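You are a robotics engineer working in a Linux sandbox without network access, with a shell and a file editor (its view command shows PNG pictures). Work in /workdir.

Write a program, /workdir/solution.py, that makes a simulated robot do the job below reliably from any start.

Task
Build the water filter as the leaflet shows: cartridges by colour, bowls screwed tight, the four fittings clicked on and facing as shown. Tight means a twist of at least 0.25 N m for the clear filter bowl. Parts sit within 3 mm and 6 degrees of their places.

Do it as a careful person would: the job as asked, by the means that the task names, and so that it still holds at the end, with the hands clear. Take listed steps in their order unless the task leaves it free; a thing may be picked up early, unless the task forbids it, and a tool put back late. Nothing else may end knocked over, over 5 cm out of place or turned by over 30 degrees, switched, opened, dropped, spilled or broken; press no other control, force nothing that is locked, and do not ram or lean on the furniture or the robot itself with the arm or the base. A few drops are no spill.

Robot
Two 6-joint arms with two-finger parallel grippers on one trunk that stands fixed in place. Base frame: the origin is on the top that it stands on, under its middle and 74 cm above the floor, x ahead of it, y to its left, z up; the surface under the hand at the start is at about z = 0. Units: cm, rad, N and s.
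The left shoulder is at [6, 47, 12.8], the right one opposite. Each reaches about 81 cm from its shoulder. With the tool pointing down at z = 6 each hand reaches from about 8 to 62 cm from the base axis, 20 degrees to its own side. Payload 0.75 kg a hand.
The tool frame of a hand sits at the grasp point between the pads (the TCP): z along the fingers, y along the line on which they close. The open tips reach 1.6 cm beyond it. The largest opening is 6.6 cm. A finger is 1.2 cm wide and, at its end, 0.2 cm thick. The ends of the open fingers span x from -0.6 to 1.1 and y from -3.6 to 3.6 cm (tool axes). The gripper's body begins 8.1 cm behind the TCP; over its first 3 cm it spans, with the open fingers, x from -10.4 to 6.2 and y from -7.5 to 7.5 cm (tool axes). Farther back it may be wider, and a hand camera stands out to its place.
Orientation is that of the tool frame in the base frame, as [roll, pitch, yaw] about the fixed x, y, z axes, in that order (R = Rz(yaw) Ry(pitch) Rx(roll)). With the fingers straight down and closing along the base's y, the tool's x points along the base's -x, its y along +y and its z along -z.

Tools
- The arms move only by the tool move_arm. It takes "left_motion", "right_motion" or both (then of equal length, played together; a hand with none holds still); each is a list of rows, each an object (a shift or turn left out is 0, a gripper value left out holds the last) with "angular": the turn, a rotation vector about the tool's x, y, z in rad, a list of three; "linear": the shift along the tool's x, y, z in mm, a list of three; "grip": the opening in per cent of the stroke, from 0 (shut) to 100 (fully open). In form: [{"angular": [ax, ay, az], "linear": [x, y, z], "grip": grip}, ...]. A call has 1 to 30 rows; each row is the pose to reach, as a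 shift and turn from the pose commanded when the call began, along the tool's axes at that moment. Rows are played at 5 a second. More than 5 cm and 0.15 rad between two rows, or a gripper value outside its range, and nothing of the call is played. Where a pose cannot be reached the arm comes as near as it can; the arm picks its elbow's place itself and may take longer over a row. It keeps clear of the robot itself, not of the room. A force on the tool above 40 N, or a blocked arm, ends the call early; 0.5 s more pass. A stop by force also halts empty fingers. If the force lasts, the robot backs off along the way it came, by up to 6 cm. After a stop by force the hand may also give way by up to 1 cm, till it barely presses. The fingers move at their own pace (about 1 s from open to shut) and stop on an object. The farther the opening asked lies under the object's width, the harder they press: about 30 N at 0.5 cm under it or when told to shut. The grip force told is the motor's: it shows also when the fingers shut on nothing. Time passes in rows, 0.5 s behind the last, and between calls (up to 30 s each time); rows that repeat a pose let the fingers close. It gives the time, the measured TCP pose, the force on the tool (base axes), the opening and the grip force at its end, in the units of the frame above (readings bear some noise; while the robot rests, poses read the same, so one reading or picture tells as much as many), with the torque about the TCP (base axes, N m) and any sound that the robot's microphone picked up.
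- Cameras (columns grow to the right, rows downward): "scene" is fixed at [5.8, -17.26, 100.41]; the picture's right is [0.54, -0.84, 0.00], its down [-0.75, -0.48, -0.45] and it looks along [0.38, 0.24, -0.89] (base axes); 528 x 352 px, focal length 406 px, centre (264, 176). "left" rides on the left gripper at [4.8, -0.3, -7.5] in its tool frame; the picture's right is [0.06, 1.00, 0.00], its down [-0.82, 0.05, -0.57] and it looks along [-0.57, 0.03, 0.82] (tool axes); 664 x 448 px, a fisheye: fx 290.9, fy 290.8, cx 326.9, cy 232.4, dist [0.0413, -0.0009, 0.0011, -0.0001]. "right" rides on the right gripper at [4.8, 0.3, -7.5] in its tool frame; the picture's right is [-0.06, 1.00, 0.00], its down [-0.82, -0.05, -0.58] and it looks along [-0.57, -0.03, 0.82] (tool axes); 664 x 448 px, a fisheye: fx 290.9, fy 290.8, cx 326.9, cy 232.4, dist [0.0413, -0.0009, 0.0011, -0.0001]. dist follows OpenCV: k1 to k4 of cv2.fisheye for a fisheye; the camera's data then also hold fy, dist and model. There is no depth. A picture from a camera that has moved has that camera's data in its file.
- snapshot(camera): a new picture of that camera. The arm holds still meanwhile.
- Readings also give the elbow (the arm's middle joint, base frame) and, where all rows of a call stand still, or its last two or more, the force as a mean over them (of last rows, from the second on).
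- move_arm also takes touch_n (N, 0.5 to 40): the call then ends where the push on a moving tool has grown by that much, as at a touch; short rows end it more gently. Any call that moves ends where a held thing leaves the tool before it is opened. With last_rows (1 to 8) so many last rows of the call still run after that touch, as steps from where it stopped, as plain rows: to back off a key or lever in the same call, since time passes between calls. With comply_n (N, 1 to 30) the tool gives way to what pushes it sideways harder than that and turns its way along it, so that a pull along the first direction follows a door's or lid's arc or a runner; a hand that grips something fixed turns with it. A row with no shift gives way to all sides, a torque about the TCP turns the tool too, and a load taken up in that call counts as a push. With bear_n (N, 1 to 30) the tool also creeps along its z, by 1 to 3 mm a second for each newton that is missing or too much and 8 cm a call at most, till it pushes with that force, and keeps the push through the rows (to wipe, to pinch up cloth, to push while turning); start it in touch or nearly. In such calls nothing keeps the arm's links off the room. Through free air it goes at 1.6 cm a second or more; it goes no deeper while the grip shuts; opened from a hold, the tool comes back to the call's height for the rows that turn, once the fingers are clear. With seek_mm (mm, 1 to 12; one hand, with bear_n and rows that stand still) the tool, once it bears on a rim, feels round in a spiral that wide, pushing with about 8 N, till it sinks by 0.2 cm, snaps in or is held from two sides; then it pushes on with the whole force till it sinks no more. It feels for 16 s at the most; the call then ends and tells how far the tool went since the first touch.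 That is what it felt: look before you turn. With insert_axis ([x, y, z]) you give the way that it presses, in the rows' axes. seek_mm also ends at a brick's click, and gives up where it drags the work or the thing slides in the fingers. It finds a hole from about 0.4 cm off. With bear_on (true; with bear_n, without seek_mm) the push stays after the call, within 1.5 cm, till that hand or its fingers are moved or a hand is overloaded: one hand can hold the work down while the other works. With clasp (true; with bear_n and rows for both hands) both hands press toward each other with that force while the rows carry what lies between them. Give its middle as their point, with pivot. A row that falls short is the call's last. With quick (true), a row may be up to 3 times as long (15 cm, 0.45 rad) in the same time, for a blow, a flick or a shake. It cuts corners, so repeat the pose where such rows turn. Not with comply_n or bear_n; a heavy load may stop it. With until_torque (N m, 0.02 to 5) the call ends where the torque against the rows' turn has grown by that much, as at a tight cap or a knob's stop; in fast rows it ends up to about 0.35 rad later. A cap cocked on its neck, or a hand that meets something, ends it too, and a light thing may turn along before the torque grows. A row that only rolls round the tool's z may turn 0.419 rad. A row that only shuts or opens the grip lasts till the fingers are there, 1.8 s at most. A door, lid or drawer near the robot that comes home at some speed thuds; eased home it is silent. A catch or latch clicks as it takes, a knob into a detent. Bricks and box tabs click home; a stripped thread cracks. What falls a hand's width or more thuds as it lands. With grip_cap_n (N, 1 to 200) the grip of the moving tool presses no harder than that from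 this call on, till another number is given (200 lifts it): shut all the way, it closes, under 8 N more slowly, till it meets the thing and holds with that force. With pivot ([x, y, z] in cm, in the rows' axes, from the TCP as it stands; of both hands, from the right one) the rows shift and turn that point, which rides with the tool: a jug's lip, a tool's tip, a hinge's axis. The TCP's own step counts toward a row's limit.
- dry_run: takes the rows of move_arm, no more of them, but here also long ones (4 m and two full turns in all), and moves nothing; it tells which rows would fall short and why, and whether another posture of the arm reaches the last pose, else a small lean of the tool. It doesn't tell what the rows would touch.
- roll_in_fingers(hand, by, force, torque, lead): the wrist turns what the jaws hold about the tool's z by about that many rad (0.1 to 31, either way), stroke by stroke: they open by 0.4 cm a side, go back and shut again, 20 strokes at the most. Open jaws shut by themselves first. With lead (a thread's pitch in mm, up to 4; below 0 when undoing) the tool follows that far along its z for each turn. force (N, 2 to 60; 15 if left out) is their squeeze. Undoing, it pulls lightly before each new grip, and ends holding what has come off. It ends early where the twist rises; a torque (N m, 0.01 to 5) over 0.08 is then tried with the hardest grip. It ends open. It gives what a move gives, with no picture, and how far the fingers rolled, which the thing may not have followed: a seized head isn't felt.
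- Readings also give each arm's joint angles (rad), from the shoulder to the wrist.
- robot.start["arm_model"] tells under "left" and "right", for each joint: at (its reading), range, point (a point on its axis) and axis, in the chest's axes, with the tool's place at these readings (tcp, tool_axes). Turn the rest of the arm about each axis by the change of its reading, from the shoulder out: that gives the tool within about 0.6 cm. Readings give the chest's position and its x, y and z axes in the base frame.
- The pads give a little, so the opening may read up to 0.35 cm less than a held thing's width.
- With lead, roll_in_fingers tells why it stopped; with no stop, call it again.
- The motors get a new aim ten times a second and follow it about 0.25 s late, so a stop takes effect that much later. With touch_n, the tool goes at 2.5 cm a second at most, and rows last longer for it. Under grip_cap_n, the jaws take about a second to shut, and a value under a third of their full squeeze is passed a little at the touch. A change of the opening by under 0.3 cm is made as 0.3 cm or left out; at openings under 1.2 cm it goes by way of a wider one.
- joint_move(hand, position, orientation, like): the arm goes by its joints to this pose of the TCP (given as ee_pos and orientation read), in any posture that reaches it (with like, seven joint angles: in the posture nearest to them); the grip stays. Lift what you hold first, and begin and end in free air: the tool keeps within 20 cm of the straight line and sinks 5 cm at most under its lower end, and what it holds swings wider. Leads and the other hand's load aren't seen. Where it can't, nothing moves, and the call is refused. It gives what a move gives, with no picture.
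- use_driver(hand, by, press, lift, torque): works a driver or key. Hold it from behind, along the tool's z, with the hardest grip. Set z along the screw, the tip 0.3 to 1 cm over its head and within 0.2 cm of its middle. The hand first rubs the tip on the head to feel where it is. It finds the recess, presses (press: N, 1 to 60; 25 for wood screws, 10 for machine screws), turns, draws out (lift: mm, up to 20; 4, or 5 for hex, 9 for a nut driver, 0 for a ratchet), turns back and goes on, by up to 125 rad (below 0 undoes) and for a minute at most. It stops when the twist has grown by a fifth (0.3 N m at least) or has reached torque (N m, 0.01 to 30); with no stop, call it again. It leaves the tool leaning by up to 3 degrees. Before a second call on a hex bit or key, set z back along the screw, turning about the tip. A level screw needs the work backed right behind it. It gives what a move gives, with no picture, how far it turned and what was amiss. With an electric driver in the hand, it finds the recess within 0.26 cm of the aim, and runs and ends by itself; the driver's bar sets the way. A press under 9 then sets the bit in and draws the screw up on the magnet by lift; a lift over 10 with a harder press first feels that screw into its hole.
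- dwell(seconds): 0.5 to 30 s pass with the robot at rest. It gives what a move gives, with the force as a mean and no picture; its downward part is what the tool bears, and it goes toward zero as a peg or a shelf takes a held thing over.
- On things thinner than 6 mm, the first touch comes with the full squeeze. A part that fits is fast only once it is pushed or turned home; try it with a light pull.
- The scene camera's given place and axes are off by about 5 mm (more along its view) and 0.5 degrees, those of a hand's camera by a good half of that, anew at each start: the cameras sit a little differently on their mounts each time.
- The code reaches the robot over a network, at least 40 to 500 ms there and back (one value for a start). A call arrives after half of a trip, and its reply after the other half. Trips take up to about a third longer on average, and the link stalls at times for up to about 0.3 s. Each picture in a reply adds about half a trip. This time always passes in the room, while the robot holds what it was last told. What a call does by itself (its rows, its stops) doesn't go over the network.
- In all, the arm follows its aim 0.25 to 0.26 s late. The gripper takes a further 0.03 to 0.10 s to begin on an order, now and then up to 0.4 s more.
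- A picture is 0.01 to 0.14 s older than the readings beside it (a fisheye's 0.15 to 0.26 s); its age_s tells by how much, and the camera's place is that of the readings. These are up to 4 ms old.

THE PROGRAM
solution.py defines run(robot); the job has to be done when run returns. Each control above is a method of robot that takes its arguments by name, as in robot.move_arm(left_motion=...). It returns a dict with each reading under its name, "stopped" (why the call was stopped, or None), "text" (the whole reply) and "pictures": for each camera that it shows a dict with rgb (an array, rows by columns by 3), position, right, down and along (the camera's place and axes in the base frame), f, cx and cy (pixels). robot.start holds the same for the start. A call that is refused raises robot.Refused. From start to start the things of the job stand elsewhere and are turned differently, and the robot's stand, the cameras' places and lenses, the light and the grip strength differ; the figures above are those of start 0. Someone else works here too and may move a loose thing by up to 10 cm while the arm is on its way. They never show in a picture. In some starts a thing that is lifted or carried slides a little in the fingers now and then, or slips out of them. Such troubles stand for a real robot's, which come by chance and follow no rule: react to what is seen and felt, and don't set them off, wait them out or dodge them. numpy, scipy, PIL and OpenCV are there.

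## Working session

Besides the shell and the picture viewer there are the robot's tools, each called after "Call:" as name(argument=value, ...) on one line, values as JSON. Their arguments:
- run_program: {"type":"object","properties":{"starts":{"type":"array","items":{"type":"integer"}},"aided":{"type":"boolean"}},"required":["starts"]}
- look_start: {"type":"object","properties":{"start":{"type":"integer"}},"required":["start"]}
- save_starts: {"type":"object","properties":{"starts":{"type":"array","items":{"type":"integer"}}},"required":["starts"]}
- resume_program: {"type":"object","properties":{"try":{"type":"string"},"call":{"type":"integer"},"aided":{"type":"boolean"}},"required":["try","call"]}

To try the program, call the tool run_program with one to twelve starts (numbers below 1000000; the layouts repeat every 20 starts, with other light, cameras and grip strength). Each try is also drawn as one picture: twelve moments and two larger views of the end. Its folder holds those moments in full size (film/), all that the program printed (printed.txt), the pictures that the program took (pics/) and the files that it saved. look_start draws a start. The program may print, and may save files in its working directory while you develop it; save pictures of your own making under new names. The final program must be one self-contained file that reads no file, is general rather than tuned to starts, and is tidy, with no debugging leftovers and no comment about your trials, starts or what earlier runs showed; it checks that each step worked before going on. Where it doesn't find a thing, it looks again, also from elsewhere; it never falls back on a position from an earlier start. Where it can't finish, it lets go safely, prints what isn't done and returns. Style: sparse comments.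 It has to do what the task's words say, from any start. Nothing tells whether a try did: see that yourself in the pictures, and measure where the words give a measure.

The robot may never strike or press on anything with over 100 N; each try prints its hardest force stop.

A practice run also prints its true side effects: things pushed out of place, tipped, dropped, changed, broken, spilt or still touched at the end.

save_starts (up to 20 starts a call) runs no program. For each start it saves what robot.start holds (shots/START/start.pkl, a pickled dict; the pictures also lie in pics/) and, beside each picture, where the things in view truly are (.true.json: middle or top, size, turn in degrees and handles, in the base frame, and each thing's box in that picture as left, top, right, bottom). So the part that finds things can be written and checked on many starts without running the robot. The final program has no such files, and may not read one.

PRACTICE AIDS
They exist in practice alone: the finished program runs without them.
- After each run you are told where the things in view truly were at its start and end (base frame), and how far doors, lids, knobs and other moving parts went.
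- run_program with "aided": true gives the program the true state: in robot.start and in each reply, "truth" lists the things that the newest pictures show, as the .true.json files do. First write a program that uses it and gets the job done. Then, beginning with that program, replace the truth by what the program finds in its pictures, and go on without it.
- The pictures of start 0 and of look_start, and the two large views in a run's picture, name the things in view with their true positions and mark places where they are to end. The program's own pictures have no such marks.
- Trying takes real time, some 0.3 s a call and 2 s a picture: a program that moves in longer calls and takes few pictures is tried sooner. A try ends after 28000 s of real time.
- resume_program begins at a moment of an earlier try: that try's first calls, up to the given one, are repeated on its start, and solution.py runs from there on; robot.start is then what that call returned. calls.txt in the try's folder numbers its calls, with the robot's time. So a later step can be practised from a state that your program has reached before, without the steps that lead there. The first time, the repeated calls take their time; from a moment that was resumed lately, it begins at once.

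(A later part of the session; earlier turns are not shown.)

Call:
run_program(starts=[0,1,2,3,4,5,6,7,9,11,19], aided=true)

```text
start 0: the program ran to its end; ended at 462 s after 191 calls; force stops 0; side effects: none; picture: runs/040_start0/film.png
truly, at the start (base frame, cm): water filter base middle [40.4, -2.5, 3.3], turned -89.0 degrees; red seal ring middle [26.7, 30.7, 2.0], turned -89.0 degrees; yellow filter cartridge middle [43.3, 23.6, 4.9], turned -89.0 degrees; blue end plug middle [35.2, 30.9, 2.3], turned -89.0 degrees; red seal ring middle [26.8, 23.2, 2.0], turned -89.0 degrees; black filter cartridge middle [43.2, 31.1, 4.9], turned -89.0 degrees; blue end plug middle [35.3, 23.4, 2.3], turned -89.0 degrees; red seal ring middle [27.0, 15.7, 2.0], turned -89.0 degrees; green filter cartridge middle [43.5, 16.1, 4.9], turned -89.0 degrees; blue end plug middle [35.5, 15.9, 2.3], turned -89.0 degrees; clear filter bowl middle [43.8, -22.4, 5.8], turned -89.0 degrees; clear filter bowl middle [44.1, -32.4, 5.8], turned -89.0 degrees; clear filter bowl middle [35.1, -36.1, 5.8], turned -89.0 degrees; grey inlet elbow middle [27.2, 6.0, 2.6], turned -89.0 degrees; filter gauge middle [27.4, -3.8, 3.7], turned -89.0 degrees; red filter lever middle [27.7, -12.3, 2.5], turned -89.0 degrees
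truly, at the end (base frame, cm): water filter base middle [40.4, -2.5, 3.3], turned -89.0 degrees; red seal ring middle [26.7, 30.7, 2.0], turned -89.0 degrees; yellow filter cartridge middle [43.3, 23.6, 4.9], turned -89.0 degrees; blue end plug middle [35.2, 30.9, 2.3], turned -89.0 degrees; red seal ring middle [26.8, 23.2, 2.0], turned -89.0 degrees; black filter cartridge middle [43.2, 31.1, 4.9], turned -89.0 degrees; blue end plug middle [35.3, 23.4, 2.3], turned -89.0 degrees; red seal ring middle [27.0, 15.7, 2.0], turned -89.0 degrees; green filter cartridge middle [43.5, 16.1, 4.9], turned -89.0 degrees; blue end plug middle [35.5, 15.9, 2.3], turned -89.0 degrees; clear filter bowl middle [43.0, -11.0, 8.8], turned 111.0 degrees; clear filter bowl middle [44.1, -32.4, 5.8], turned -89.0 degrees; clear filter bowl middle [35.1, -36.1, 5.8], turned -89.0 degrees; grey inlet elbow middle [27.2, 6.0, 2.6], turned -89.0 degrees; filter gauge middle [27.4, -3.8, 3.7], turned -89.0 degrees; red filter lever middle [27.7, -12.3, 2.5], turned -89.0 degrees
calls 191 pics 50 real 1092

start 1: the program ran to its end; ended at 432 s after 195 calls; force stops 0; side effects: none; picture: runs/040_start1/film.png
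truly, at the start (base frame, cm): water filter base middle [34.7, -2.5, 3.3], turned -93.0 degrees; red seal ring middle [23.5, 31.6, 2.0], turned -93.0 degrees; yellow filter cartridge middle [39.6, 23.3, 4.9], turned -93.0 degrees; blue end plug middle [32.0, 31.2, 2.3], turned -93.0 degrees; red seal ring middle [23.1, 24.2, 2.0], turned -93.0 degrees; black filter cartridge middle [40.0, 30.8, 4.9], turned -93.0 degrees; blue end plug middle [31.6, 23.7, 2.3], turned -93.0 degrees; red seal ring middle [22.7, 16.7, 2.0], turned -93.0 degrees; green filter cartridge middle [39.2, 15.8, 4.9], turned -93.0 degrees; blue end plug middle [31.2, 16.2, 2.3], turned -93.0 degrees; clear filter bowl middle [36.7, -22.6, 5.8], turned -93.0 degrees; clear filter bowl middle [36.2, -32.6, 5.8], turned -93.0 degrees; clear filter bowl middle [27.0, -35.6, 5.8], turned -93.0 degrees; grey inlet elbow middle [22.2, 7.0, 2.6], turned -93.0 degrees; filter gauge middle [21.7, -2.8, 3.7], turned -93.0 degrees; red filter lever middle [21.4, -11.3, 2.5], turned -93.0 degrees
truly, at the end (base frame, cm): water filter base middle [34.7, -2.5, 3.3], turned -93.0 degrees; red seal ring middle [23.5, 31.7, 2.0], turned -93.0 degrees; yellow filter cartridge middle [39.6, 23.3, 4.9], turned -93.0 degrees; blue end plug middle [32.0, 31.2, 2.3], turned -93.0 degrees; red seal ring middle [23.1, 24.2, 2.0], turned -93.0 degrees; black filter cartridge middle [40.0, 30.8, 4.9], turned -93.0 degrees; blue end plug middle [31.6, 23.7, 2.3], turned -93.0 degrees; red seal ring middle [22.7, 16.7, 2.0], turned -93.0 degrees; green filter cartridge middle [39.2, 15.8, 4.9], turned -93.0 degrees; blue end plug middle [31.2, 16.2, 2.3], turned -93.0 degrees; clear filter bowl middle [36.7,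 -11.2, 8.8], turned 97.0 degrees; clear filter bowl middle [36.2, -32.6, 5.8], turned -93.0 degrees; clear filter bowl middle [27.0, -35.6, 5.8], turned -93.0 degrees; grey inlet elbow middle [22.2, 7.0, 2.6], turned -93.0 degrees; filter gauge middle [21.7, -2.8, 3.7], turned -93.0 degrees; red filter lever middle [21.4, -11.3, 2.5], turned -93.0 degrees
calls 195 pics 50 real 1039

start 2: the program ran to its end; ended at 550 s after 260 calls; force stops 0; side effects: none; picture: runs/040_start2/film.png
truly, at the start (base frame, cm): water filter base middle [39.8, -0.6, 3.3], turned -88.0 degrees; red seal ring middle [25.8, 32.6, 2.0], turned -88.0 degrees; yellow filter cartridge middle [42.5, 25.5, 4.9], turned -88.0 degrees; blue end plug middle [34.3, 32.8, 2.3], turned -88.0 degrees; red seal ring middle [26.0, 25.1, 2.0], turned -88.0 degrees; black filter cartridge middle [42.3, 33.0, 4.9], turned -88.0 degrees; blue end plug middle [34.5, 25.3, 2.3], turned -88.0 degrees; red seal ring middle [26.3, 17.6, 2.0], turned -88.0 degrees; green filter cartridge middle [42.7, 18.0, 4.9], turned -88.0 degrees; blue end plug middle [34.7, 17.8, 2.3], turned -88.0 degrees; clear filter bowl middle [43.3, -20.5, 5.8], turned -88.0 degrees; clear filter bowl middle [43.6, -30.5, 5.8], turned -88.0 degrees; clear filter bowl middle [34.7, -34.2, 5.8], turned -88.0 degrees; grey inlet elbow middle [26.5, 7.9, 2.6], turned -88.0 degrees; filter gauge middle [26.8, -1.9, 3.7], turned -88.0 degrees; red filter lever middle [27.1, -10.4, 2.5], turned -88.0 degrees
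truly, at the end (base frame, cm): water filter base middle [39.8, -0.5, 3.3], turned -88.0 degrees; red seal ring middle [25.8, 32.6, 2.0], turned -88.0 degrees; yellow filter cartridge middle [42.5, 25.5, 4.9], turned -88.0 degrees; blue end plug middle [34.3, 32.8, 2.3], turned -88.0 degrees; red seal ring middle [26.1, 25.1, 2.0], turned -88.0 degrees; black filter cartridge middle [42.3, 33.0, 4.9], turned -88.0 degrees; blue end plug middle [34.5, 25.3, 2.3], turned -88.0 degrees; red seal ring middle [26.3, 17.6, 2.0], turned -88.0 degrees; green filter cartridge middle [42.8, 18.0, 4.9], turned -88.0 degrees; blue end plug middle [34.8, 17.8, 2.3], turned -88.0 degrees; clear filter bowl middle [42.4, -9.1, 8.8], turned 111.0 degrees; clear filter bowl middle [43.6, -30.5, 5.8], turned -88.0 degrees; clear filter bowl middle [34.7, -34.2, 5.8], turned -88.0 degrees; grey inlet elbow middle [26.5, 7.9, 2.6], turned -88.0 degrees; filter gauge middle [26.8, -1.9, 3.7], turned -88.0 degrees; red filter lever middle [27.1, -10.4, 2.5], turned -88.0 degrees
calls 260 pics 63 real 1365

start 3: the program ran to its end; ended at 434 s after 182 calls; force stops 0; side effects: none; picture: runs/040_start3/film.png
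truly, at the start (base frame, cm): water filter base middle [34.3, -3.6, 3.3], turned -90.0 degrees; red seal ring middle [21.4, 30.0, 2.0], turned -90.0 degrees; yellow filter cartridge middle [37.8, 22.4, 4.9], turned -90.0 degrees; blue end plug middle [29.9, 29.9, 2.3], turned -90.0 degrees; red seal ring middle [21.3, 22.5, 2.0], turned -90.0 degrees; black filter cartridge middle [37.9, 29.9, 4.9], turned -90.0 degrees; blue end plug middle [29.8, 22.4, 2.3], turned -90.0 degrees; red seal ring middle [21.3, 15.0, 2.0], turned -90.0 degrees; green filter cartridge middle [37.8, 14.9, 4.9], turned -90.0 degrees; blue end plug middle [29.8, 14.9, 2.3], turned -90.0 degrees; clear filter bowl middle [37.3, -23.6, 5.8], turned -90.0 degrees; clear filter bowl middle [37.3, -33.6, 5.8], turned -90.0 degrees; clear filter bowl middle [28.3, -37.1, 5.8], turned -90.0 degrees; grey inlet elbow middle [21.3, 5.3, 2.6], turned -90.0 degrees; filter gauge middle [21.3, -4.5, 3.7], turned -90.0 degrees; red filter lever middle [21.4, -13.0, 2.5], turned -90.0 degrees
truly, at the end (base frame, cm): water filter base middle [34.3, -3.6, 3.3], turned -90.0 degrees; red seal ring middle [21.4, 30.0, 2.0], turned -90.0 degrees; yellow filter cartridge middle [37.8, 22.4, 4.9], turned -90.0 degrees; blue end plug middle [29.9, 29.9, 2.3], turned -90.0 degrees; red seal ring middle [21.3, 22.5, 2.0], turned -90.0 degrees; black filter cartridge middle [37.9, 29.9, 4.9], turned -90.0 degrees; blue end plug middle [29.8, 22.4, 2.3], turned -90.0 degrees; red seal ring middle [21.3, 15.0, 2.0], turned -90.0 degrees; green filter cartridge middle [37.8, 14.9, 4.9], turned -90.0 degrees; blue end plug middle [29.8, 14.9, 2.3], turned -90.0 degrees; clear filter bowl middle [36.7,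 -12.2, 8.8], turned 90.0 degrees; clear filter bowl middle [37.3, -33.6, 5.8], turned -90.0 degrees; clear filter bowl middle [28.3, -37.1, 5.8], turned -90.0 degrees; grey inlet elbow middle [21.3, 5.3, 2.6], turned -90.0 degrees; filter gauge middle [21.3, -4.5, 3.7], turned -90.0 degrees; red filter lever middle [21.4, -13.0, 2.5], turned -90.0 degrees
calls 182 pics 49 real 1084

start 4: the program ran to its end; ended at 625 s after 259 calls; force stops 0; side effects: none; picture: runs/040_start4/film.png
truly, at the start (base frame, cm): water filter base middle [39.9, 0.3, 3.3], turned -92.0 degrees; red seal ring middle [28.1, 34.2, 2.0], turned -92.0 degrees; yellow filter cartridge middle [44.3, 26.1, 4.9], turned -92.0 degrees; blue end plug middle [36.6, 33.9, 2.3], turned -92.0 degrees; red seal ring middle [27.8, 26.7, 2.0], turned -92.0 degrees; black filter cartridge middle [44.6, 33.6, 4.9], turned -92.0 degrees; blue end plug middle [36.3, 26.4, 2.3], turned -92.0 degrees; red seal ring middle [27.5, 19.2, 2.0], turned -92.0 degrees; green filter cartridge middle [44.0, 18.6, 4.9], turned -92.0 degrees; blue end plug middle [36.0, 18.9, 2.3], turned -92.0 degrees; clear filter bowl middle [42.2, -19.8, 5.8], turned -92.0 degrees; clear filter bowl middle [41.9, -29.8, 5.8], turned -92.0 degrees; clear filter bowl middle [32.7, -33.0, 5.8], turned -92.0 degrees; grey inlet elbow middle [27.2, 9.5, 2.6], turned -92.0 degrees; filter gauge middle [26.9, -0.3, 3.7], turned -92.0 degrees; red filter lever middle [26.7, -8.8, 2.5], turned -92.0 degrees
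truly, at the end (base frame, cm): water filter base middle [39.9, 0.3, 3.3], turned -92.0 degrees; red seal ring middle [28.1, 34.2, 2.0], turned -92.0 degrees; yellow filter cartridge middle [44.3, 26.1, 4.9], turned -92.0 degrees; blue end plug middle [36.6, 33.9, 2.3], turned -92.0 degrees; red seal ring middle [27.8, 26.7, 2.0], turned -92.0 degrees; black filter cartridge middle [44.6, 33.6, 4.9], turned -92.0 degrees; blue end plug middle [36.3, 26.4, 2.3], turned -92.0 degrees; red seal ring middle [27.5, 19.2, 2.0], turned -92.0 degrees; green filter cartridge middle [44.0, 18.6, 4.9], turned -92.0 degrees; blue end plug middle [36.0, 18.9, 2.3], turned -92.0 degrees; clear filter bowl middle [42.0, -8.4, 8.8], turned 94.0 degrees; clear filter bowl middle [41.9, -29.8, 5.8], turned -92.0 degrees; clear filter bowl middle [32.7, -33.0, 5.8], turned -92.0 degrees; grey inlet elbow middle [27.2, 9.5, 2.6], turned -92.0 degrees; filter gauge middle [26.9, -0.3, 3.7], turned -92.0 degrees; red filter lever middle [26.7, -8.7, 2.5], turned -93.0 degrees
Trying again: test drop of spout.
Trying again: the spout is not seen on its seat.
calls 259 pics 65 real 1358

start 5: the program ran to its end; ended at 666 s after 290 calls; force stops 0; side effects: none; picture: runs/040_start5/film.png
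truly, at the start (base frame, cm): water filter base middle [35.9, -3.4, 3.3], turned -89.0 degrees; red seal ring middle [22.0, 29.7, 2.0], turned -89.0 degrees; yellow filter cartridge middle [38.7, 22.6, 4.9], turned -89.0 degrees; blue end plug middle [30.5, 29.9, 2.3], turned -89.0 degrees; red seal ring middle [22.2, 22.2, 2.0], turned -89.0 degrees; black filter cartridge middle [38.5, 30.1, 4.9], turned -89.0 degrees; blue end plug middle [30.7, 22.4, 2.3], turned -89.0 degrees; red seal ring middle [22.4, 14.7, 2.0], turned -89.0 degrees; green filter cartridge middle [38.9, 15.1, 4.9], turned -89.0 degrees; blue end plug middle [30.9, 14.9, 2.3], turned -89.0 degrees; clear filter bowl middle [39.4, -23.4, 5.8], turned -89.0 degrees; clear filter bowl middle [39.6, -33.4, 5.8], turned -89.0 degrees; clear filter bowl middle [30.7, -37.1, 5.8], turned -89.0 degrees; grey inlet elbow middle [22.7, 5.0, 2.6], turned -89.0 degrees; filter gauge middle [22.9, -4.8, 3.7], turned -89.0 degrees; red filter lever middle [23.2, -13.3, 2.5], turned -89.0 degrees
truly, at the end (base frame, cm): water filter base middle [36.0, -3.4, 3.3], turned -88.0 degrees; red seal ring middle [22.0, 29.7, 2.0], turned -89.0 degrees; yellow filter cartridge middle [38.7, 22.6, 4.9], turned -89.0 degrees; blue end plug middle [30.5, 29.9, 2.3], turned -89.0 degrees; red seal ring middle [22.2, 22.2, 2.0], turned -89.0 degrees; black filter cartridge middle [38.5, 30.1, 4.9], turned -89.0 degrees; blue end plug middle [30.7, 22.4, 2.3], turned -89.0 degrees; red seal ring middle [22.4, 14.7, 2.0], turned -89.0 degrees; green filter cartridge middle [38.9, 15.1, 4.9], turned -89.0 degrees; blue end plug middle [30.9, 14.9, 2.3], turned -89.0 degrees; clear filter bowl middle [38.7,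 -11.9, 8.8], turned 78.0 degrees; clear filter bowl middle [39.6, -33.4, 5.8], turned -89.0 degrees; clear filter bowl middle [30.7, -37.1, 5.8], turned -89.0 degrees; grey inlet elbow middle [22.7, 5.0, 2.6], turned -89.0 degrees; filter gauge middle [22.9, -4.8, 3.7], turned -89.0 degrees; red filter lever middle [23.2, -13.3, 2.5], turned -89.0 degrees
Trying again: test drop of spout.
Trying again: the spout is not where it was.
calls 290 pics 74 real 1375

start 6: the program ran to its end; ended at 657 s after 278 calls; force stops 0; side effects: none; picture: runs/040_start6/film.png
truly, at the start (base frame, cm): water filter base middle [39.8, -0.4, 3.3], turned -91.0 degrees; red seal ring middle [27.7, 33.5, 2.0], turned -91.0 degrees; yellow filter cartridge middle [44.0, 25.6, 4.9], turned -91.0 degrees; blue end plug middle [36.2, 33.3, 2.3], turned -91.0 degrees; red seal ring middle [27.5, 26.0, 2.0], turned -91.0 degrees; black filter cartridge middle [44.2, 33.1, 4.9], turned -91.0 degrees; blue end plug middle [36.0, 25.8, 2.3], turned -91.0 degrees; red seal ring middle [27.3, 18.5, 2.0], turned -91.0 degrees; green filter cartridge middle [43.8, 18.1, 4.9], turned -91.0 degrees; blue end plug middle [35.8, 18.3, 2.3], turned -91.0 degrees; clear filter bowl middle [42.3, -20.4, 5.8], turned -91.0 degrees; clear filter bowl middle [42.1, -30.4, 5.8], turned -91.0 degrees; clear filter bowl middle [33.0, -33.7, 5.8], turned -91.0 degrees; grey inlet elbow middle [27.1, 8.8, 2.6], turned -91.0 degrees; filter gauge middle [26.8, -1.0, 3.7], turned -91.0 degrees; red filter lever middle [26.7, -9.5, 2.5], turned -91.0 degrees
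truly, at the end (base frame, cm): water filter base middle [39.9, -0.3, 3.3], turned -91.0 degrees; red seal ring middle [27.7, 33.5, 2.0], turned -91.0 degrees; yellow filter cartridge middle [44.0, 25.6, 4.9], turned -91.0 degrees; blue end plug middle [36.2, 33.3, 2.3], turned -91.0 degrees; red seal ring middle [27.5, 26.0, 2.0], turned -91.0 degrees; black filter cartridge middle [44.2, 33.1, 4.9], turned -91.0 degrees; blue end plug middle [36.0, 25.8, 2.3], turned -91.0 degrees; red seal ring middle [27.3, 18.5, 2.0], turned -91.0 degrees; green filter cartridge middle [43.8, 18.1, 4.9], turned -91.0 degrees; blue end plug middle [35.8, 18.3, 2.3], turned -91.0 degrees; clear filter bowl middle [42.1, -9.0, 8.8], turned 118.0 degrees; clear filter bowl middle [42.1, -30.4, 5.8], turned -91.0 degrees; clear filter bowl middle [33.0, -33.7, 5.8], turned -91.0 degrees; grey inlet elbow middle [27.1, 8.8, 2.6], turned -91.0 degrees; filter gauge middle [26.8, -1.0, 3.7], turned -91.0 degrees; red filter lever middle [26.7, -9.5, 2.5], turned -91.0 degrees
Trying again: test drop of spout.
Trying again: the spout is not where it was.
calls 278 pics 71 real 1389

start 7: the program ran to its end; ended at 588 s after 269 calls; force stops 0; side effects: none; picture: runs/040_start7/film.png
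truly, at the start (base frame, cm): water filter base middle [34.7, -3.4, 3.3], turned -88.0 degrees; red seal ring middle [20.8, 29.7, 2.0], turned -88.0 degrees; yellow filter cartridge middle [37.5, 22.7, 4.9], turned -88.0 degrees; blue end plug middle [29.3, 29.9, 2.3], turned -88.0 degrees; red seal ring middle [21.0, 22.2, 2.0], turned -88.0 degrees; black filter cartridge middle [37.3, 30.2, 4.9], turned -88.0 degrees; blue end plug middle [29.5, 22.4, 2.3], turned -88.0 degrees; red seal ring middle [21.2, 14.7, 2.0], turned -88.0 degrees; green filter cartridge middle [37.7, 15.2, 4.9], turned -88.0 degrees; blue end plug middle [29.7, 14.9, 2.3], turned -88.0 degrees; clear filter bowl middle [38.3, -23.3, 5.8], turned -88.0 degrees; clear filter bowl middle [38.6, -33.3, 5.8], turned -88.0 degrees; clear filter bowl middle [29.7, -37.1, 5.8], turned -88.0 degrees; grey inlet elbow middle [21.5, 5.0, 2.6], turned -88.0 degrees; filter gauge middle [21.8, -4.8, 3.7], turned -88.0 degrees; red filter lever middle [22.1, -13.3, 2.5], turned -88.0 degrees
truly, at the end (base frame, cm): water filter base middle [34.8, -3.5, 3.3], turned -88.0 degrees; red seal ring middle [20.8, 29.7, 2.0], turned -88.0 degrees; yellow filter cartridge middle [37.5, 22.7, 4.9], turned -88.0 degrees; blue end plug middle [29.3, 29.9, 2.3], turned -88.0 degrees; red seal ring middle [21.0, 22.2, 2.0], turned -88.0 degrees; black filter cartridge middle [37.3, 30.1, 4.9], turned -88.0 degrees; blue end plug middle [29.5, 22.4, 2.3], turned -88.0 degrees; red seal ring middle [21.2, 14.7, 2.0], turned -88.0 degrees; green filter cartridge middle [37.7, 15.2, 4.9], turned -88.0 degrees; blue end plug middle [29.7, 14.9, 2.3], turned -88.0 degrees; clear filter bowl middle [37.4,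 -12.0, 8.8], turned 74.0 degrees; clear filter bowl middle [38.6, -33.3, 5.8], turned -88.0 degrees; clear filter bowl middle [29.7, -37.1, 5.8], turned -88.0 degrees; grey inlet elbow middle [21.5, 5.0, 2.6], turned -88.0 degrees; filter gauge middle [21.8, -4.8, 3.7], turned -88.0 degrees; red filter lever middle [22.1, -13.3, 2.5], turned -88.0 degrees
Trying again: test drop of spout.
calls 269 pics 68 real 1275

start 9: the program ran to its end; ended at 528 s after 254 calls; force stops 0; side effects: none; picture: runs/040_start9/film.png
truly, at the start (base frame, cm): water filter base middle [31.4, 0.5, 3.3], turned -89.0 degrees; red seal ring middle [18.1, 33.8, 2.0], turned -89.0 degrees; yellow filter cartridge middle [34.6, 26.5, 4.9], turned -89.0 degrees; blue end plug middle [26.6, 33.9, 2.3], turned -89.0 degrees; red seal ring middle [18.1, 26.3, 2.0], turned -89.0 degrees; black filter cartridge middle [34.6, 34.0, 4.9], turned -89.0 degrees; blue end plug middle [26.6, 26.4, 2.3], turned -89.0 degrees; red seal ring middle [18.2, 18.8, 2.0], turned -89.0 degrees; green filter cartridge middle [34.7, 19.0, 4.9], turned -89.0 degrees; blue end plug middle [26.7, 18.9, 2.3], turned -89.0 degrees; clear filter bowl middle [34.6, -19.5, 5.8], turned -89.0 degrees; clear filter bowl middle [34.8, -29.5, 5.8], turned -89.0 degrees; clear filter bowl middle [25.8, -33.1, 5.8], turned -89.0 degrees; grey inlet elbow middle [18.3, 9.1, 2.6], turned -89.0 degrees; filter gauge middle [18.4, -0.7, 3.7], turned -89.0 degrees; red filter lever middle [18.6, -9.2, 2.5], turned -89.0 degrees
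truly, at the end (base frame, cm): water filter base middle [31.4, 0.5, 3.3], turned -89.0 degrees; red seal ring middle [18.1, 33.8, 2.0], turned -89.0 degrees; yellow filter cartridge middle [34.6, 26.5, 4.9], turned -89.0 degrees; blue end plug middle [26.6, 33.9, 2.3], turned -89.0 degrees; red seal ring middle [18.1, 26.3, 2.0], turned -89.0 degrees; black filter cartridge middle [34.6, 34.0, 4.9], turned -89.0 degrees; blue end plug middle [26.6, 26.4, 2.3], turned -89.0 degrees; red seal ring middle [18.2, 18.8, 2.0], turned -89.0 degrees; green filter cartridge middle [34.7, 19.0, 4.9], turned -89.0 degrees; blue end plug middle [26.7, 18.9, 2.3], turned -89.0 degrees; clear filter bowl middle [33.8, 9.1, 8.8], turned 143.0 degrees; clear filter bowl middle [33.8, 0.5, 8.8], turned 106.0 degrees; clear filter bowl middle [25.8, -33.1, 5.8], turned -89.0 degrees; grey inlet elbow middle [18.3, 9.1, 2.6], turned -89.0 degrees; filter gauge middle [18.4, -0.7, 3.7], turned -89.0 degrees; red filter lever middle [18.6, -9.2, 2.5], turned -89.0 degrees
calls 254 pics 60 real 1387

start 11: the program ran to its end; ended at 590 s after 210 calls; force stops 0; side effects: none; picture: runs/040_start11/film.png
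truly, at the start (base frame, cm): water filter base middle [39.4, -2.5, 3.3], turned -88.0 degrees; red seal ring middle [25.5, 30.6, 2.0], turned -88.0 degrees; yellow filter cartridge middle [42.2, 23.6, 4.9], turned -88.0 degrees; blue end plug middle [34.0, 30.9, 2.3], turned -88.0 degrees; red seal ring middle [25.7, 23.1, 2.0], turned -88.0 degrees; black filter cartridge middle [42.0, 31.1, 4.9], turned -88.0 degrees; blue end plug middle [34.2, 23.4, 2.3], turned -88.0 degrees; red seal ring middle [25.9, 15.6, 2.0], turned -88.0 degrees; green filter cartridge middle [42.4, 16.1, 4.9], turned -88.0 degrees; blue end plug middle [34.4, 15.9, 2.3], turned -88.0 degrees; clear filter bowl middle [43.0, -22.4, 5.8], turned -88.0 degrees; clear filter bowl middle [43.2, -32.4, 5.8], turned -88.0 degrees; clear filter bowl middle [34.3, -36.2, 5.8], turned -88.0 degrees; grey inlet elbow middle [26.2, 5.9, 2.6], turned -88.0 degrees; filter gauge middle [26.4, -3.9, 3.7], turned -88.0 degrees; red filter lever middle [26.8, -12.4, 2.5], turned -88.0 degrees
truly, at the end (base frame, cm): water filter base middle [39.4, -2.5, 3.3], turned -89.0 degrees; red seal ring middle [25.5, 30.6, 2.0], turned -88.0 degrees; yellow filter cartridge middle [42.2, 23.6, 4.9], turned -88.0 degrees; blue end plug middle [34.0, 30.9, 2.3], turned -88.0 degrees; red seal ring middle [25.7, 23.1, 2.0], turned -88.0 degrees; black filter cartridge middle [42.0, 31.1, 4.9], turned -88.0 degrees; blue end plug middle [34.2, 23.4, 2.3], turned -88.0 degrees; red seal ring middle [25.9, 15.6, 2.0], turned -88.0 degrees; green filter cartridge middle [42.4, 16.1, 4.9], turned -88.0 degrees; blue end plug middle [34.4, 15.9, 2.3], turned -88.0 degrees; clear filter bowl middle [42.0,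 -11.1, 8.8], turned 3.0 degrees; clear filter bowl middle [43.3, -33.8, 5.8], turned -86.0 degrees; clear filter bowl middle [34.3, -36.2, 5.8], turned -88.0 degrees; grey inlet elbow middle [26.2, 5.9, 2.6], turned -88.0 degrees; filter gauge middle [26.4, -3.9, 3.7], turned -88.0 degrees; red filter lever middle [26.8, -12.4, 2.5], turned -88.0 degrees
Trying again: test drop of bowl.
calls 210 pics 54 real 1249

start 19: the program ran to its end; ended at 650 s after 307 calls; force stops 0; side effects: none; picture: runs/040_start19/film.png
truly, at the start (base frame, cm): water filter base middle [41.3, -2.3, 3.3], turned -91.0 degrees; red seal ring middle [29.0, 31.5, 2.0], turned -91.0 degrees; yellow filter cartridge middle [45.4, 23.6, 4.9], turned -91.0 degrees; blue end plug middle [37.5, 31.3, 2.3], turned -91.0 degrees; red seal ring middle [28.9, 24.0, 2.0], turned -91.0 degrees; black filter cartridge middle [45.5, 31.1, 4.9], turned -91.0 degrees; blue end plug middle [37.4, 23.8, 2.3], turned -91.0 degrees; red seal ring middle [28.7, 16.5, 2.0], turned -91.0 degrees; green filter cartridge middle [45.2, 16.1, 4.9], turned -91.0 degrees; blue end plug middle [37.2, 16.3, 2.3], turned -91.0 degrees; clear filter bowl middle [43.9, -22.3, 5.8], turned -91.0 degrees; clear filter bowl middle [43.7, -32.3, 5.8], turned -91.0 degrees; clear filter bowl middle [34.7, -35.7, 5.8], turned -91.0 degrees; grey inlet elbow middle [28.5, 6.8, 2.6], turned -91.0 degrees; filter gauge middle [28.3, -3.0, 3.7], turned -91.0 degrees; red filter lever middle [28.3, -11.5, 2.5], turned -91.0 degrees
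truly, at the end (base frame, cm): water filter base middle [41.3, -2.3, 3.3], turned -91.0 degrees; red seal ring middle [29.0, 31.5, 2.0], turned -91.0 degrees; yellow filter cartridge middle [43.9, 6.3, 7.5], turned -97.0 degrees; blue end plug middle [37.5, 31.3, 2.3], turned -91.0 degrees; red seal ring middle [28.9, 24.0, 2.0], turned -91.0 degrees; black filter cartridge middle [45.5, 31.1, 4.9], turned -91.0 degrees; blue end plug middle [37.4, 23.8, 2.3], turned -91.0 degrees; red seal ring middle [28.7, 16.5, 2.0], turned -91.0 degrees; green filter cartridge middle [45.2, 16.1, 4.9], turned -91.0 degrees; blue end plug middle [37.2, 16.3, 2.3], turned -91.0 degrees; clear filter bowl middle [43.9, 6.3, 8.8], turned 88.0 degrees; clear filter bowl middle [43.7, -2.3, 8.8], turned -157.0 degrees; clear filter bowl middle [34.7, -35.7, 5.8], turned -91.0 degrees; grey inlet elbow middle [28.5, 6.8, 2.6], turned -91.0 degrees; filter gauge middle [28.3, -3.0, 3.7], turned -91.0 degrees; red filter lever middle [28.3, -11.5, 2.5], turned -91.0 degrees
calls 307 pics 75 real 1565
```

```bash
cd /workdir; for n in 0 1 2 3; do r=runs/040_start$n; echo "== $r"; awk '/===== spout/{f=1} f' $r/log.txt | grep -E "SLID|DROPPED|IDENT|!!|held|plan|REVIEW|SKIP|offset|sound|snap$|heard" | cut -c1-150 | sed 's/(right \[ -4.41 -11.6    2.6 \]t0h-0)//' | head -60; done
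```

```text
== runs/040_start0
131 plan (spout[ 31.32 -24.3    1.11]t6h-0 [ -4.41 -11.6    2.6 ]t0h-0) -> <28.4 right g20 lean 5 side 180 lift 0.00 to h180 l5 goal [ -4.41 -11.6    
   held [ 31.38 -24.21   3.72]t6h-1 hold [-0.04  0.03  5.93] lean 4.9 truth None
SLID 2.0 [ 0.33 -0.01  3.96]
   held [ 31.7  -24.14   5.84]t6h-1 hold [ 0.6  -0.01  3.98] lean 4.9 truth None
150 offset (right [ -4.41 -11.6    2.6 ]t0h0) -> [-0.09  0.08  4.24]
   held [ 35.67 -14.1    7.87]t0h1 hold [ 0.63 -0.03  4.  ] lean 4.9 truth None
155 offset (right [ -4.41 -11.6    2.6 ]t0h0) -> [0.01 0.03 3.48]
156 offset (right [ -4.41 -11.6    2.6 ]t0h0) -> [0.17 0.16 3.48]
156 offset (right [ -4.41 -11.6    2.6 ]t0h0) -> [0.17 0.16 3.48]
156 offset (right [ -4.41 -11.6    2.6 ]t0h0) -> [-0.52  0.24  1.34]
   held [ 35.42 -14.11   7.81]t1h1 hold [-0.11  0.01  6.06] lean 4.9 truth None
161 offset (right [ -4.41 -11.6    2.6 ]t0h0) -> [-0.01 -0.09  3.41]
162 offset (right [ -4.41 -11.6    2.6 ]t0h0) -> [-0.02  0.05  2.73]
163 offset (right [ -4.41 -11.6    2.6 ]t0h0) -> [-0.02 -0.02  2.05]
164 offset (right [ -4.41 -11.6    2.6 ]t0h0) -> [0.08 0.03 1.49]
164 offset (right [ -4.41 -11.6    2.6 ]t0h0) -> [0.08 0.03 1.49]
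165 sound (right [ -4.41 -11.6    2.6 ]t0h0) -> None
   held [ 35.8  -14.12   5.79]t0h1 hold [-0.12  0.01  6.06] lean 4.9 truth None
166 offset (right [ -4.41 -11.6    2.6 ]t0h0) -> [0.08 0.22 2.19]
169 offset (right [ -4.41 -11.6    2.6 ]t0h0) -> [ 0.07 -0.07  0.96]
   held [ 35.79 -14.31   4.57]t0h1 hold [-0.11  0.01  6.05] lean 4.9 truth None
170 offset (right [ -4.41 -11.6    2.6 ]t0h0) -> [0.07 0.02 0.97]
   held [ 35.81 -14.28   3.75]t0h1 hold [-0.08  0.02  6.05] lean 4.9 truth None
172 offset (right [ -4.41 -11.6    2.6 ]t0h0) -> [0.09 0.05 0.15]
172 offset (right [ -4.41 -11.6    2.6 ]t0h0) -> [0.09 0.05 0.15]
175 REVIEW spout [-0.21 -0.05  0.27] tilt 0.9 yaw -0.8 truth None base [39.89 -2.63  1.22] [('water filter base', [40.4, -2.5, 3.3], -89.0, 0)]
  # 184 [20.1s 442] move_arm 13  [35.66, -13.74, 7.53] F [1.1, 0.3, -1.4] T [0.27, -0.12, 0.01] o 0.99 2.4  heard: snap
187 REVIEW spout [0.1  0.03 0.03] tilt 0.7 yaw -1.6 truth None base [39.89 -2.64  1.23] [('water filter base', [40.4, -2.5, 3.3], -89.0, 0)]
== runs/040_start1
129 plan (spout[ 25.22 -23.25   1.1 ]t6h-5 [ -4.41 -11.6    2.6 ]t0h-0) -> <27.8 right g20 lean 5 side 180 lift 0.00 to h180 l5 goal [ -4.41 -11.6    
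   held [ 25.23 -23.44   3.78]t6h-4 hold [ 0.03 -0.02  5.19] lean 5.1 truth None
SLID 1.2 [ 0.25 -0.03  4.01]
   held [ 25.45 -23.55   5.05]t6h-4 hold [ 0.48 -0.02  4.03] lean 5.1 truth None
147 offset (right [ -4.41 -11.6    2.6 ]t0h0) -> [-0.01 -0.11  4.1 ]
   held [ 30.29 -13.88   7.85]t0h-3 hold [ 0.49 -0.    4.04] lean 5.1 truth None
152 offset (right [ -4.41 -11.6    2.6 ]t0h0) -> [0.03 0.04 3.51]
153 offset (right [ -4.41 -11.6    2.6 ]t0h0) -> [0.04 0.1  2.74]
154 offset (right [ -4.41 -11.6    2.6 ]t0h0) -> [0.11 0.24 2.7 ]
154 offset (right [ -4.41 -11.6    2.6 ]t0h0) -> [0.11 0.24 2.7 ]
154 offset (right [ -4.41 -11.6    2.6 ]t0h0) -> [-0.41  0.31  1.35]
   held [ 29.93 -13.57   7.84]t1h-3 hold [-0.03  0.    5.33] lean 5.1 truth None
159 offset (right [ -4.41 -11.6    2.6 ]t0h0) -> [0.08 0.05 3.52]
160 offset (right [ -4.41 -11.6    2.6 ]t0h0) -> [ 0.08 -0.02  2.76]
161 offset (right [ -4.41 -11.6    2.6 ]t0h0) -> [ 0.05 -0.04  2.18]
162 offset (right [ -4.41 -11.6    2.6 ]t0h0) -> [0.04 0.   1.54]
162 offset (right [ -4.41 -11.6    2.6 ]t0h0) -> [0.04 0.   1.54]
163 sound (right [ -4.41 -11.6    2.6 ]t0h0) -> None
   held [ 30.33 -13.76   5.82]t0h-3 hold [-0.02 -0.    5.32] lean 5.1 truth None
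164 offset (right [ -4.41 -11.6    2.6 ]t0h0) -> [ 0.1  -0.    2.22]
170 offset (right [ -4.41 -11.6    2.6 ]t0h0) -> [-0.02  0.06  0.92]
   held [ 30.26 -13.74   4.52]t0h-3 hold [ 0.02 -0.02  5.32] lean 5.1 truth None
171 offset (right [ -4.41 -11.6    2.6 ]t0h0) -> [0.03 0.02 0.92]
   held [ 30.32 -13.73   3.78]t0h-2 hold [-0.03 -0.    5.32] lean 5.1 truth None
173 offset (right [ -4.41 -11.6    2.6 ]t0h0) -> [0.08 0.04 0.18]
173 offset (right [ -4.41 -11.6    2.6 ]t0h0) -> [0.08 0.04 0.18]
176 REVIEW spout [-0.28 -0.05  0.17] tilt 1.2 yaw -0.9 truth None base [35.17 -2.37 -2.59] [('water filter base', [34.7, -2.5, 3.3], -93.0, 0)]
  # 188 [16.1s 414] move_arm 13  [29.83, -14.45, 7.34] F [-1.2, -2.2, -6.2] T [0.21, -0.22, 0.03] o 0.99 2.2  heard: snap
191 REVIEW spout [ 0.03 -0.06  0.1 ] tilt 0.1 yaw -1.3 truth None base [35.17 -2.36 -2.57] [('water filter base', [34.7, -2.5, 3.3], -93.0, 0)]
== runs/040_start2
161 plan (spout[ 31.47 -22.59   1.06]t6h3 [ -4.41 -11.6    2.6 ]t0h-0) -> <28.2 right g20 lean 5 side 180 lift 0.00 to h180 l5 goal [ -4.41 -11.6    2
   held [ 31.51 -22.54   3.67]t5h-0 hold [ 0.06 -0.01  4.7 ] lean 5.0 truth None
SLID 0.6 [ 0.17 -0.02  4.11]
   held [ 31.61 -22.53   4.32]t5h-0 hold [0.25 0.   4.13] lean 5.0 truth None
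179 offset (right [ -4.41 -11.6    2.6 ]t0h0) -> [-0.08  0.09  4.17]
   held [ 35.76 -12.31   7.79]t0h2 hold [0.28 0.   4.14] lean 5.0 truth None
184 offset (right [ -4.41 -11.6    2.6 ]t0h0) -> [-0.    0.    3.41]
185 offset (right [ -4.41 -11.6    2.6 ]t0h0) -> [0.06 0.04 2.82]
186 offset (right [ -4.41 -11.6    2.6 ]t0h0) -> [ 0.03 -0.01  2.25]
187 offset (right [ -4.41 -11.6    2.6 ]t0h0) -> [0.08 0.02 1.61]
187 offset (right [ -4.41 -11.6    2.6 ]t0h0) -> [0.08 0.02 1.61]
188 sound (right [ -4.41 -11.6    2.6 ]t0h0) -> None
   held [ 35.86 -12.41   5.62]t0h2 hold [0.3  0.01 4.15] lean 5.0 truth None
189 offset (right [ -4.41 -11.6    2.6 ]t0h0) -> [0.12 0.   2.02]
192 offset (right [ -4.41 -11.6    2.6 ]t0h0) -> [0.1  0.03 0.9 ]
   held [ 35.84 -12.43   4.48]t0h2 hold [0.32 0.01 4.16] lean 5.0 truth None
193 offset (right [ -4.41 -11.6    2.6 ]t0h0) -> [ 0.1  -0.    0.88]
   held [ 35.93 -12.38   4.22]t1h2 hold [0.18 0.01 4.16] lean 5.0 truth None
195 offset (right [ -4.41 -11.6    2.6 ]t0h0) -> [0.19 0.04 0.62]
195 offset (right [ -4.41 -11.6    2.6 ]t0h0) -> [0.19 0.04 0.62]
196 offset (right [ -4.41 -11.6    2.6 ]t0h0) -> [-0.08 -0.01  2.13]
   held [ 35.69 -12.43   7.73]t0h2 hold [0.19 0.   4.16] lean 5.0 truth None
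199 offset (right [ -4.41 -11.6    2.6 ]t0h0) -> [-0.    0.01  3.39]
200 offset (right [ -4.41 -11.6    2.6 ]t0h0) -> [0.03 0.02 2.88]
201 offset (right [ -4.41 -11.6    2.6 ]t0h0) -> [0.02 0.03 2.17]
202 offset (right [ -4.41 -11.6    2.6 ]t0h0) -> [ 0.03 -0.02  1.6 ]
202 offset (right [ -4.41 -11.6    2.6 ]t0h0) -> [ 0.03 -0.02  1.6 ]
203 sound (right [ -4.41 -11.6    2.6 ]t0h0) -> None
   held [ 35.77 -12.5    5.83]t0h2 hold [0.2  0.01 4.16] lean 5.0 truth None
204 offset (right [ -4.41 -11.6    2.6 ]t0h0) -> [ 0.03 -0.08  2.23]
207 offset (right [ -4.41 -11.6    2.6 ]t0h0) -> [ 0.03 -0.02  0.88]
   held [ 35.78 -12.46   4.49]t0h2 hold [0.21 0.   4.17] lean 5.0 truth None
208 offset (right [ -4.41 -11.6    2.6 ]t0h0) -> [ 0.05 -0.04  0.89]
   held [ 35.9  -12.36   4.18]t1h2 hold [ 0.2  -0.    4.17] lean 5.0 truth None
210 offset (right [ -4.41 -11.6    2.6 ]t0h0) -> [0.17 0.05 0.58]
210 offset (right [ -4.41 -11.6    2.6 ]t0h0) -> [0.17 0.05 0.58]
211 offset (right [ -4.61 -11.6    2.6 ]t0h0) -> [ 0.17 -0.02  2.05]
   held [ 35.68 -12.48   7.7 ]t0h2 hold [ 0.19 -0.    4.17] lean 5.0 truth None
216 offset (right [ -4.61 -11.6    2.6 ]t0h0) -> [-0.08 -0.04  3.44]
217 offset (right [ -4.61 -11.6    2.6 ]t0h0) -> [-0.    0.01  2.83]
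218 offset (right [ -4.61 -11.6    2.6 ]t0h0) -> [ 0.04 -0.04  2.22]
219 offset (right [ -4.61 -11.6    2.6 ]t0h0) -> [0.07 0.06 1.74]
219 offset (right [ -4.61 -11.6    2.6 ]t0h0) -> [0.07 0.06 1.74]
220 sound (right [ -4.61 -11.6    2.6 ]t0h0) -> None
   held [ 35.63 -12.32   5.77]t0h2 hold [0.18 0.02 4.17] lean 5.0 truth None
221 offset (right [ -4.61 -11.6    2.6 ]t0h0) -> [0.1  0.09 2.17]
224 offset (right [ -4.41 -11.6    2.6 ]t0h0) -> [-0.14  0.08  1.68]
225 offset (right [ -4.21 -11.6    2.6 ]t0h0) -> [-0.44 -0.07  2.2 ]
   held [ 35.34 -12.54   7.81]t0h2 hold [ 0.12 -0.    4.17] lean 5.0 truth None
230 offset (right [ -4.21 -11.6    2.6 ]t0h0) -> [-0.04  0.02  3.54]
231 offset (right [ -4.21 -11.6    2.6 ]t0h0) -> [-0.05 -0.03  2.83]
232 offset (right [ -4.21 -11.6    2.6 ]t0h0) -> [ 0.01 -0.02  2.12]
233 offset (right [ -4.21 -11.6    2.6 ]t0h0) -> [-0.07  0.01  1.57]
233 offset (right [ -4.21 -11.6    2.6 ]t0h0) -> [-0.07  0.01  1.57]
234 sound (right [ -4.21 -11.6    2.6 ]t0h0) -> None
   held [ 35.84 -12.42   5.79]t0h2 hold [0.12 0.01 4.17] lean 5.0 truth None
235 offset (right [ -4.21 -11.6    2.6 ]t0h0) -> [-0.09 -0.02  2.19]
238 offset (right [ -4.41 -11.6    2.6 ]t0h0) -> [0.17 0.04 0.96]
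   held [ 35.91 -12.39   4.56]t0h2 hold [0.14 0.   4.16] lean 5.0 truth None
239 offset (right [ -4.41 -11.6    2.6 ]t0h0) -> [0.18 0.02 0.96]
== runs/040_start3
132 plan (spout[ 25.64 -25.34   1.02]t5h-0 [ -4.41 -11.6    2.6 ]t0h-0) -> <28.4 right g20 lean 5 side 180 lift 0.00 to h180 l5 goal [ -4.41 -11.6    
   held [ 25.67 -25.19   3.74]t5h-2 hold [ 0.15 -0.    4.11] lean 5.1 truth None
147 offset (right [ -4.41 -11.6    2.6 ]t0h0) -> [ 0.04 -0.05  4.06]
   held [ 30.38 -15.3    7.87]t0h-0 hold [ 0.17 -0.01  4.11] lean 5.1 truth None
152 offset (right [ -4.41 -11.6    2.6 ]t0h0) -> [-0.08 -0.17  3.42]
153 offset (right [ -4.41 -11.6    2.6 ]t0h0) -> [0.04 0.04 2.73]
154 offset (right [ -4.41 -11.6    2.6 ]t0h0) -> [-0.07 -0.11  2.14]
155 offset (right [ -4.41 -11.6    2.6 ]t0h0) -> [-0.08 -0.12  1.53]
155 offset (right [ -4.41 -11.6    2.6 ]t0h0) -> [-0.08 -0.12  1.53]
156 sound (right [ -4.41 -11.6    2.6 ]t0h0) -> None
   held [ 30.15 -15.58   5.66]t0h-0 hold [ 0.22 -0.01  4.12] lean 5.1 truth None
157 offset (right [ -4.41 -11.6    2.6 ]t0h0) -> [-0.09 -0.21  2.06]
160 offset (right [ -4.41 -11.6    2.6 ]t0h0) -> [0.08 0.01 0.94]
   held [ 30.32 -15.34   4.52]t0h-1 hold [ 0.2  -0.    4.13] lean 5.1 truth None
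161 offset (right [ -4.41 -11.6    2.6 ]t0h0) -> [0.09 0.02 0.92]
   held [ 30.35 -15.33   3.82]t0h-0 hold [ 0.17 -0.    4.13] lean 5.1 truth None
163 offset (right [ -4.41 -11.6    2.6 ]t0h0) -> [0.11 0.04 0.22]
163 offset (right [ -4.41 -11.6    2.6 ]t0h0) -> [0.11 0.04 0.22]
166 REVIEW spout [-0.22 -0.05  0.27] tilt 0.9 yaw 0.2 truth None base [34.73 -3.79 -0.39] [('water filter base', [34.3, -3.6, 3.3], -90.0, 0)]
  # 175 [19.7s 415] move_arm 13  [29.38, -15.47, 7.36] F [-0.1, -2.1, 0.1] T [0.06, -0.06, 0.05] o 0.99 1.4  heard: snap
178 REVIEW spout [0.11 0.06 0.16] tilt 1.0 yaw 1.2 truth None base [34.73 -3.79 -0.39] [('water filter base', [34.3, -3.6, 3.3], -90.0, 0)]
```

```bash
cd /workdir && for n in 4 5 6 7; do r=runs/040_start$n; echo "== $r"; awk '/===== spout/{f=1} f' $r/log.txt | grep -E "SLID|DROPPED|IDENT|!!|plan|REVIEW|SKIP|insert|push_home|heard" | cut -c1-175 | sed 's/\[ -4.41 -11.6    2.6 \]/SEAT/g; s/truth None base.*//' | head -30; done; r=runs/040_start2; awk '/===== spout/{f=1} f' $r/log.txt | grep -E "REVIEW|heard" | cut -c1-140
```

```text
== runs/040_start4
138 plan (spout[ 29.72 -21.34   1.02]t5h-2 SEATt0h-0) -> <28.1 right g20 lean 5 side 180 lift 0.00 to h180 l5 goal SEATt0h0>
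DROPPED spout [ 33.15 -14.59   7.34]t2h-3
!! 155 advance: Trouble test drop of spout
   IDENT (np.float64(0.74), 109, '[ 32.76 -15.08   1.9 ]t94h-111')
162 plan (spout[ 32.76 -15.08   1.9 ]t94h-111 SEATt0h-0) -> <49.1 right g21 lean 60 side 90 lift 0.00 to h-0 l60 goal SEATt0h-90>
197 insert (right SEATt0h-90) -> None
!! 200 advance: Trouble the spout is not seen on its seat
   IDENT (np.float64(0.58), 103, '[ 34.62 -11.54   4.09]t5h-85')
205 plan (spout[ 34.62 -11.54   4.09]t5h-85 SEATt0h-0) -> <20.0 right g20 lean 5 side 180 lift 0.00 to h180 l5 goal SEATt0h0>
240 insert (right SEATt0h0) -> None
243 REVIEW spout [-0.25  0.    0.24] tilt 1.2 yaw -0.5 
  # 252 [11.3s 606] move_arm 13  [34.19, -10.53, 7.55] F [-0.2, -0.8, -2.9] T [0.19, -0.25, 0.05] o 0.99 3.2  heard: snap
255 REVIEW spout [0.1  0.04 0.11] tilt 0.8 yaw -0.7 
255 push_home (spout[ 34.78 -11.56   3.71]t1h-3 SEATt0h-0) -> None
== runs/040_start5
134 plan (spout[ 27.2  -25.57   1.02]t5h1 SEATt0h-0) -> <28.2 right g20 lean 5 side 180 lift 0.00 to h180 l5 goal SEATt0h0>
DROPPED spout [ 29.18 -20.41   5.33]t3h0
!! 152 advance: Trouble test drop of spout
   IDENT (np.float64(0.63), 91, '[ 29.05 -21.82   1.89]t93h154')
159 plan (spout[ 29.05 -21.82   1.89]t93h154 SEATt0h-0) -> <65.8 right g21 lean 90 side 90 lift 0.00 to h7 l4 goal [ -4.21 -18.12   1.11]t93h49>
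187 plan (spout[ 31.67 -22.25   1.85]t92h42 SEATt0h-0) -> <44.5 right g21 lean 50 side 90 lift 0.07 to h-150 l50 goal SEATt0h120>
221 insert (right SEATt0h120) -> None
224 REVIEW spout [-0.15  0.01  0.46] tilt 2.1 yaw -0.9 
224 plan (spout[ 31.53 -15.53   4.06]t2h120 SEATt0h-0) -> <18.6 right g20 lean 5 side 180 lift 0.00 to h180 l5 goal SEATt0h0>
!! 232 pick: Trouble the spout is not where it was
   IDENT None
   IDENT (np.float64(0.7), 117, '[ 31.69 -15.49   3.93]t5h126')
243 plan (spout[ 31.69 -15.49   3.93]t5h126 SEATt0h-0) -> <37.6 right g20 lean 5 side 180 lift 0.00 to h180 l5 goal SEATt0h0>
271 insert (right SEATt0h0) -> None
274 REVIEW spout [-0.15 -0.02  0.37] tilt 0.5 yaw 1.0 
  # 283 [12.5s 648] move_arm 13  [31.07, -15.1, 7.53] F [-1.0, -0.2, -0.6] T [0.02, -0.17, 0.03] o 0.98 2.4  heard: snap
286 REVIEW spout [0.11 0.   0.11] tilt 0.7 yaw 1.3 
286 push_home (spout[ 31.85 -15.41   3.71]t1h3 SEATt0h-0) -> None
== runs/040_start6
131 plan (spout[ 31.1  -21.5    1.05]t6h-1 SEATt0h-0) -> <28.4 right g20 lean 5 side 180 lift 0.00 to h180 l5 goal SEATt0h0>
DROPPED spout [ 31.94 -19.     4.43]t4h-2
!! 149 advance: Trouble test drop of spout
   IDENT (np.float64(0.67), 97, '[ 31.04 -18.96   1.95]t95h117')
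156 plan (spout[ 31.04 -18.96   1.95]t95h117 SEATt0h-0) -> <65.9 right g21 lean 90 side 90 lift 0.00 to h7 l4 goal [ -4.21 -18.12   1.11]t93h49>
178 plan (spout[ 35.81 -18.14   1.93]t92h44 SEATt0h-0) -> <44.7 right g21 lean 50 side 90 lift 0.08 to h-150 l50 goal SEATt0h120>
209 insert (right SEATt0h120) -> None
212 REVIEW spout [-0.07 -0.23  0.2 ] tilt 3.1 yaw 0.1 
212 plan (spout[ 36.12 -11.55   3.8 ]t3h119 SEATt0h-0) -> <18.0 right g20 lean 5 side 180 lift 0.00 to h180 l5 goal SEATt0h0>
!! 216 pick: Trouble the spout is not where it was
   IDENT (np.float64(0.72), 122, '[ 35.95 -11.53   3.59]t6h129')
220 plan (spout[ 35.95 -11.53   3.59]t6h129 SEATt0h-0) -> <35.4 right g20 lean 5 side 180 lift 0.00 to h180 l5 goal SEATt0h0>
256 insert (right SEATt0h0) -> None
259 REVIEW spout [-0.23 -0.01  0.35] tilt 0.8 yaw -2.5 
  # 271 [11.2s 638] move_arm 13  [34.93, -12.72, 7.61] F [-4.7, -4.8, -1.0] T [0.12, -0.1, 0.02] o 0.99 1.4  heard: snap
274 REVIEW spout [ 0.05 -0.02  0.19] tilt 0.4 yaw -2.7 
274 push_home (spout[ 35.9  -11.66   3.79]t0h-4 SEATt0h-0) -> None
== runs/040_start7
135 plan (spout[ 26.75 -25.1    1.05]t5h2 SEATt0h-0) -> <28.1 right g20 lean 5 side 180 lift 0.00 to h180 l5 goal SEATt0h0>
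DROPPED spout [ 27.35 -23.53   3.78]t5h1
!! 150 advance: Trouble test drop of spout
   IDENT (np.float64(0.63), 85, '[ 27.1  -21.69   1.93]t93h165')
157 plan (spout[ 27.1  -21.69   1.93]t93h165 SEATt0h-0) -> <66.4 right g21 lean 90 side 90 lift 0.00 to h7 l4 goal [ -4.21 -18.12   1.11]t93h49>
180 plan (spout[ 31.31 -21.41   1.96]t92h49 SEATt0h-0) -> <44.4 right g21 lean 50 side 90 lift 0.08 to h-150 l50 goal SEATt0h120>
214 insert (right SEATt0h120) -> None
217 REVIEW spout [-0.18  0.01 -0.03] tilt 1.3 yaw 1.4 
217 plan (spout[ 31.03 -15.05   3.57]t1h123 SEATt0h-0) -> <16.1 right g20 lean 5 side 180 lift 0.00 to h180 l5 goal SEATt0h0>
250 insert (right SEATt0h0) -> None
253 REVIEW spout [-0.29 -0.06  0.1 ] tilt 1.4 yaw 1.6 
  # 262 [15.9s 569] move_arm 13  [30.76, -15.25, 7.54] F [0.6, -1.7, -3.4] T [0.25, -0.22, 0.06] o 0.99 2.7  heard: snap
265 REVIEW spout [0.13 0.09 0.2 ] tilt 1.0 yaw 4.0 
265 push_home (spout[ 31.11 -14.82   3.8 ]t1h6 SEATt0h-0) -> None
244 REVIEW spout [-0.28 -0.03  0.03] tilt 1.3 yaw 2.0 truth None base [39.79 -0.68  1.74] [('water filter base', [39.8, -0.5, 3.3], -88.0, 0
  # 253 [15.5s 532] move_arm 13  [35.37, -12.51, 7.5] F [6.2, 5.8, 4.1] T [-0.26, 0.12, -0.03] o 0.99 2.7  heard: snap
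256 REVIEW spout [0.12 0.02 0.1 ] tilt 0.7 yaw 1.4 truth None base [39.8  -0.68  1.75] [('water filter base', [39.8, -0.5, 3.3], -88.0, 0)]
```

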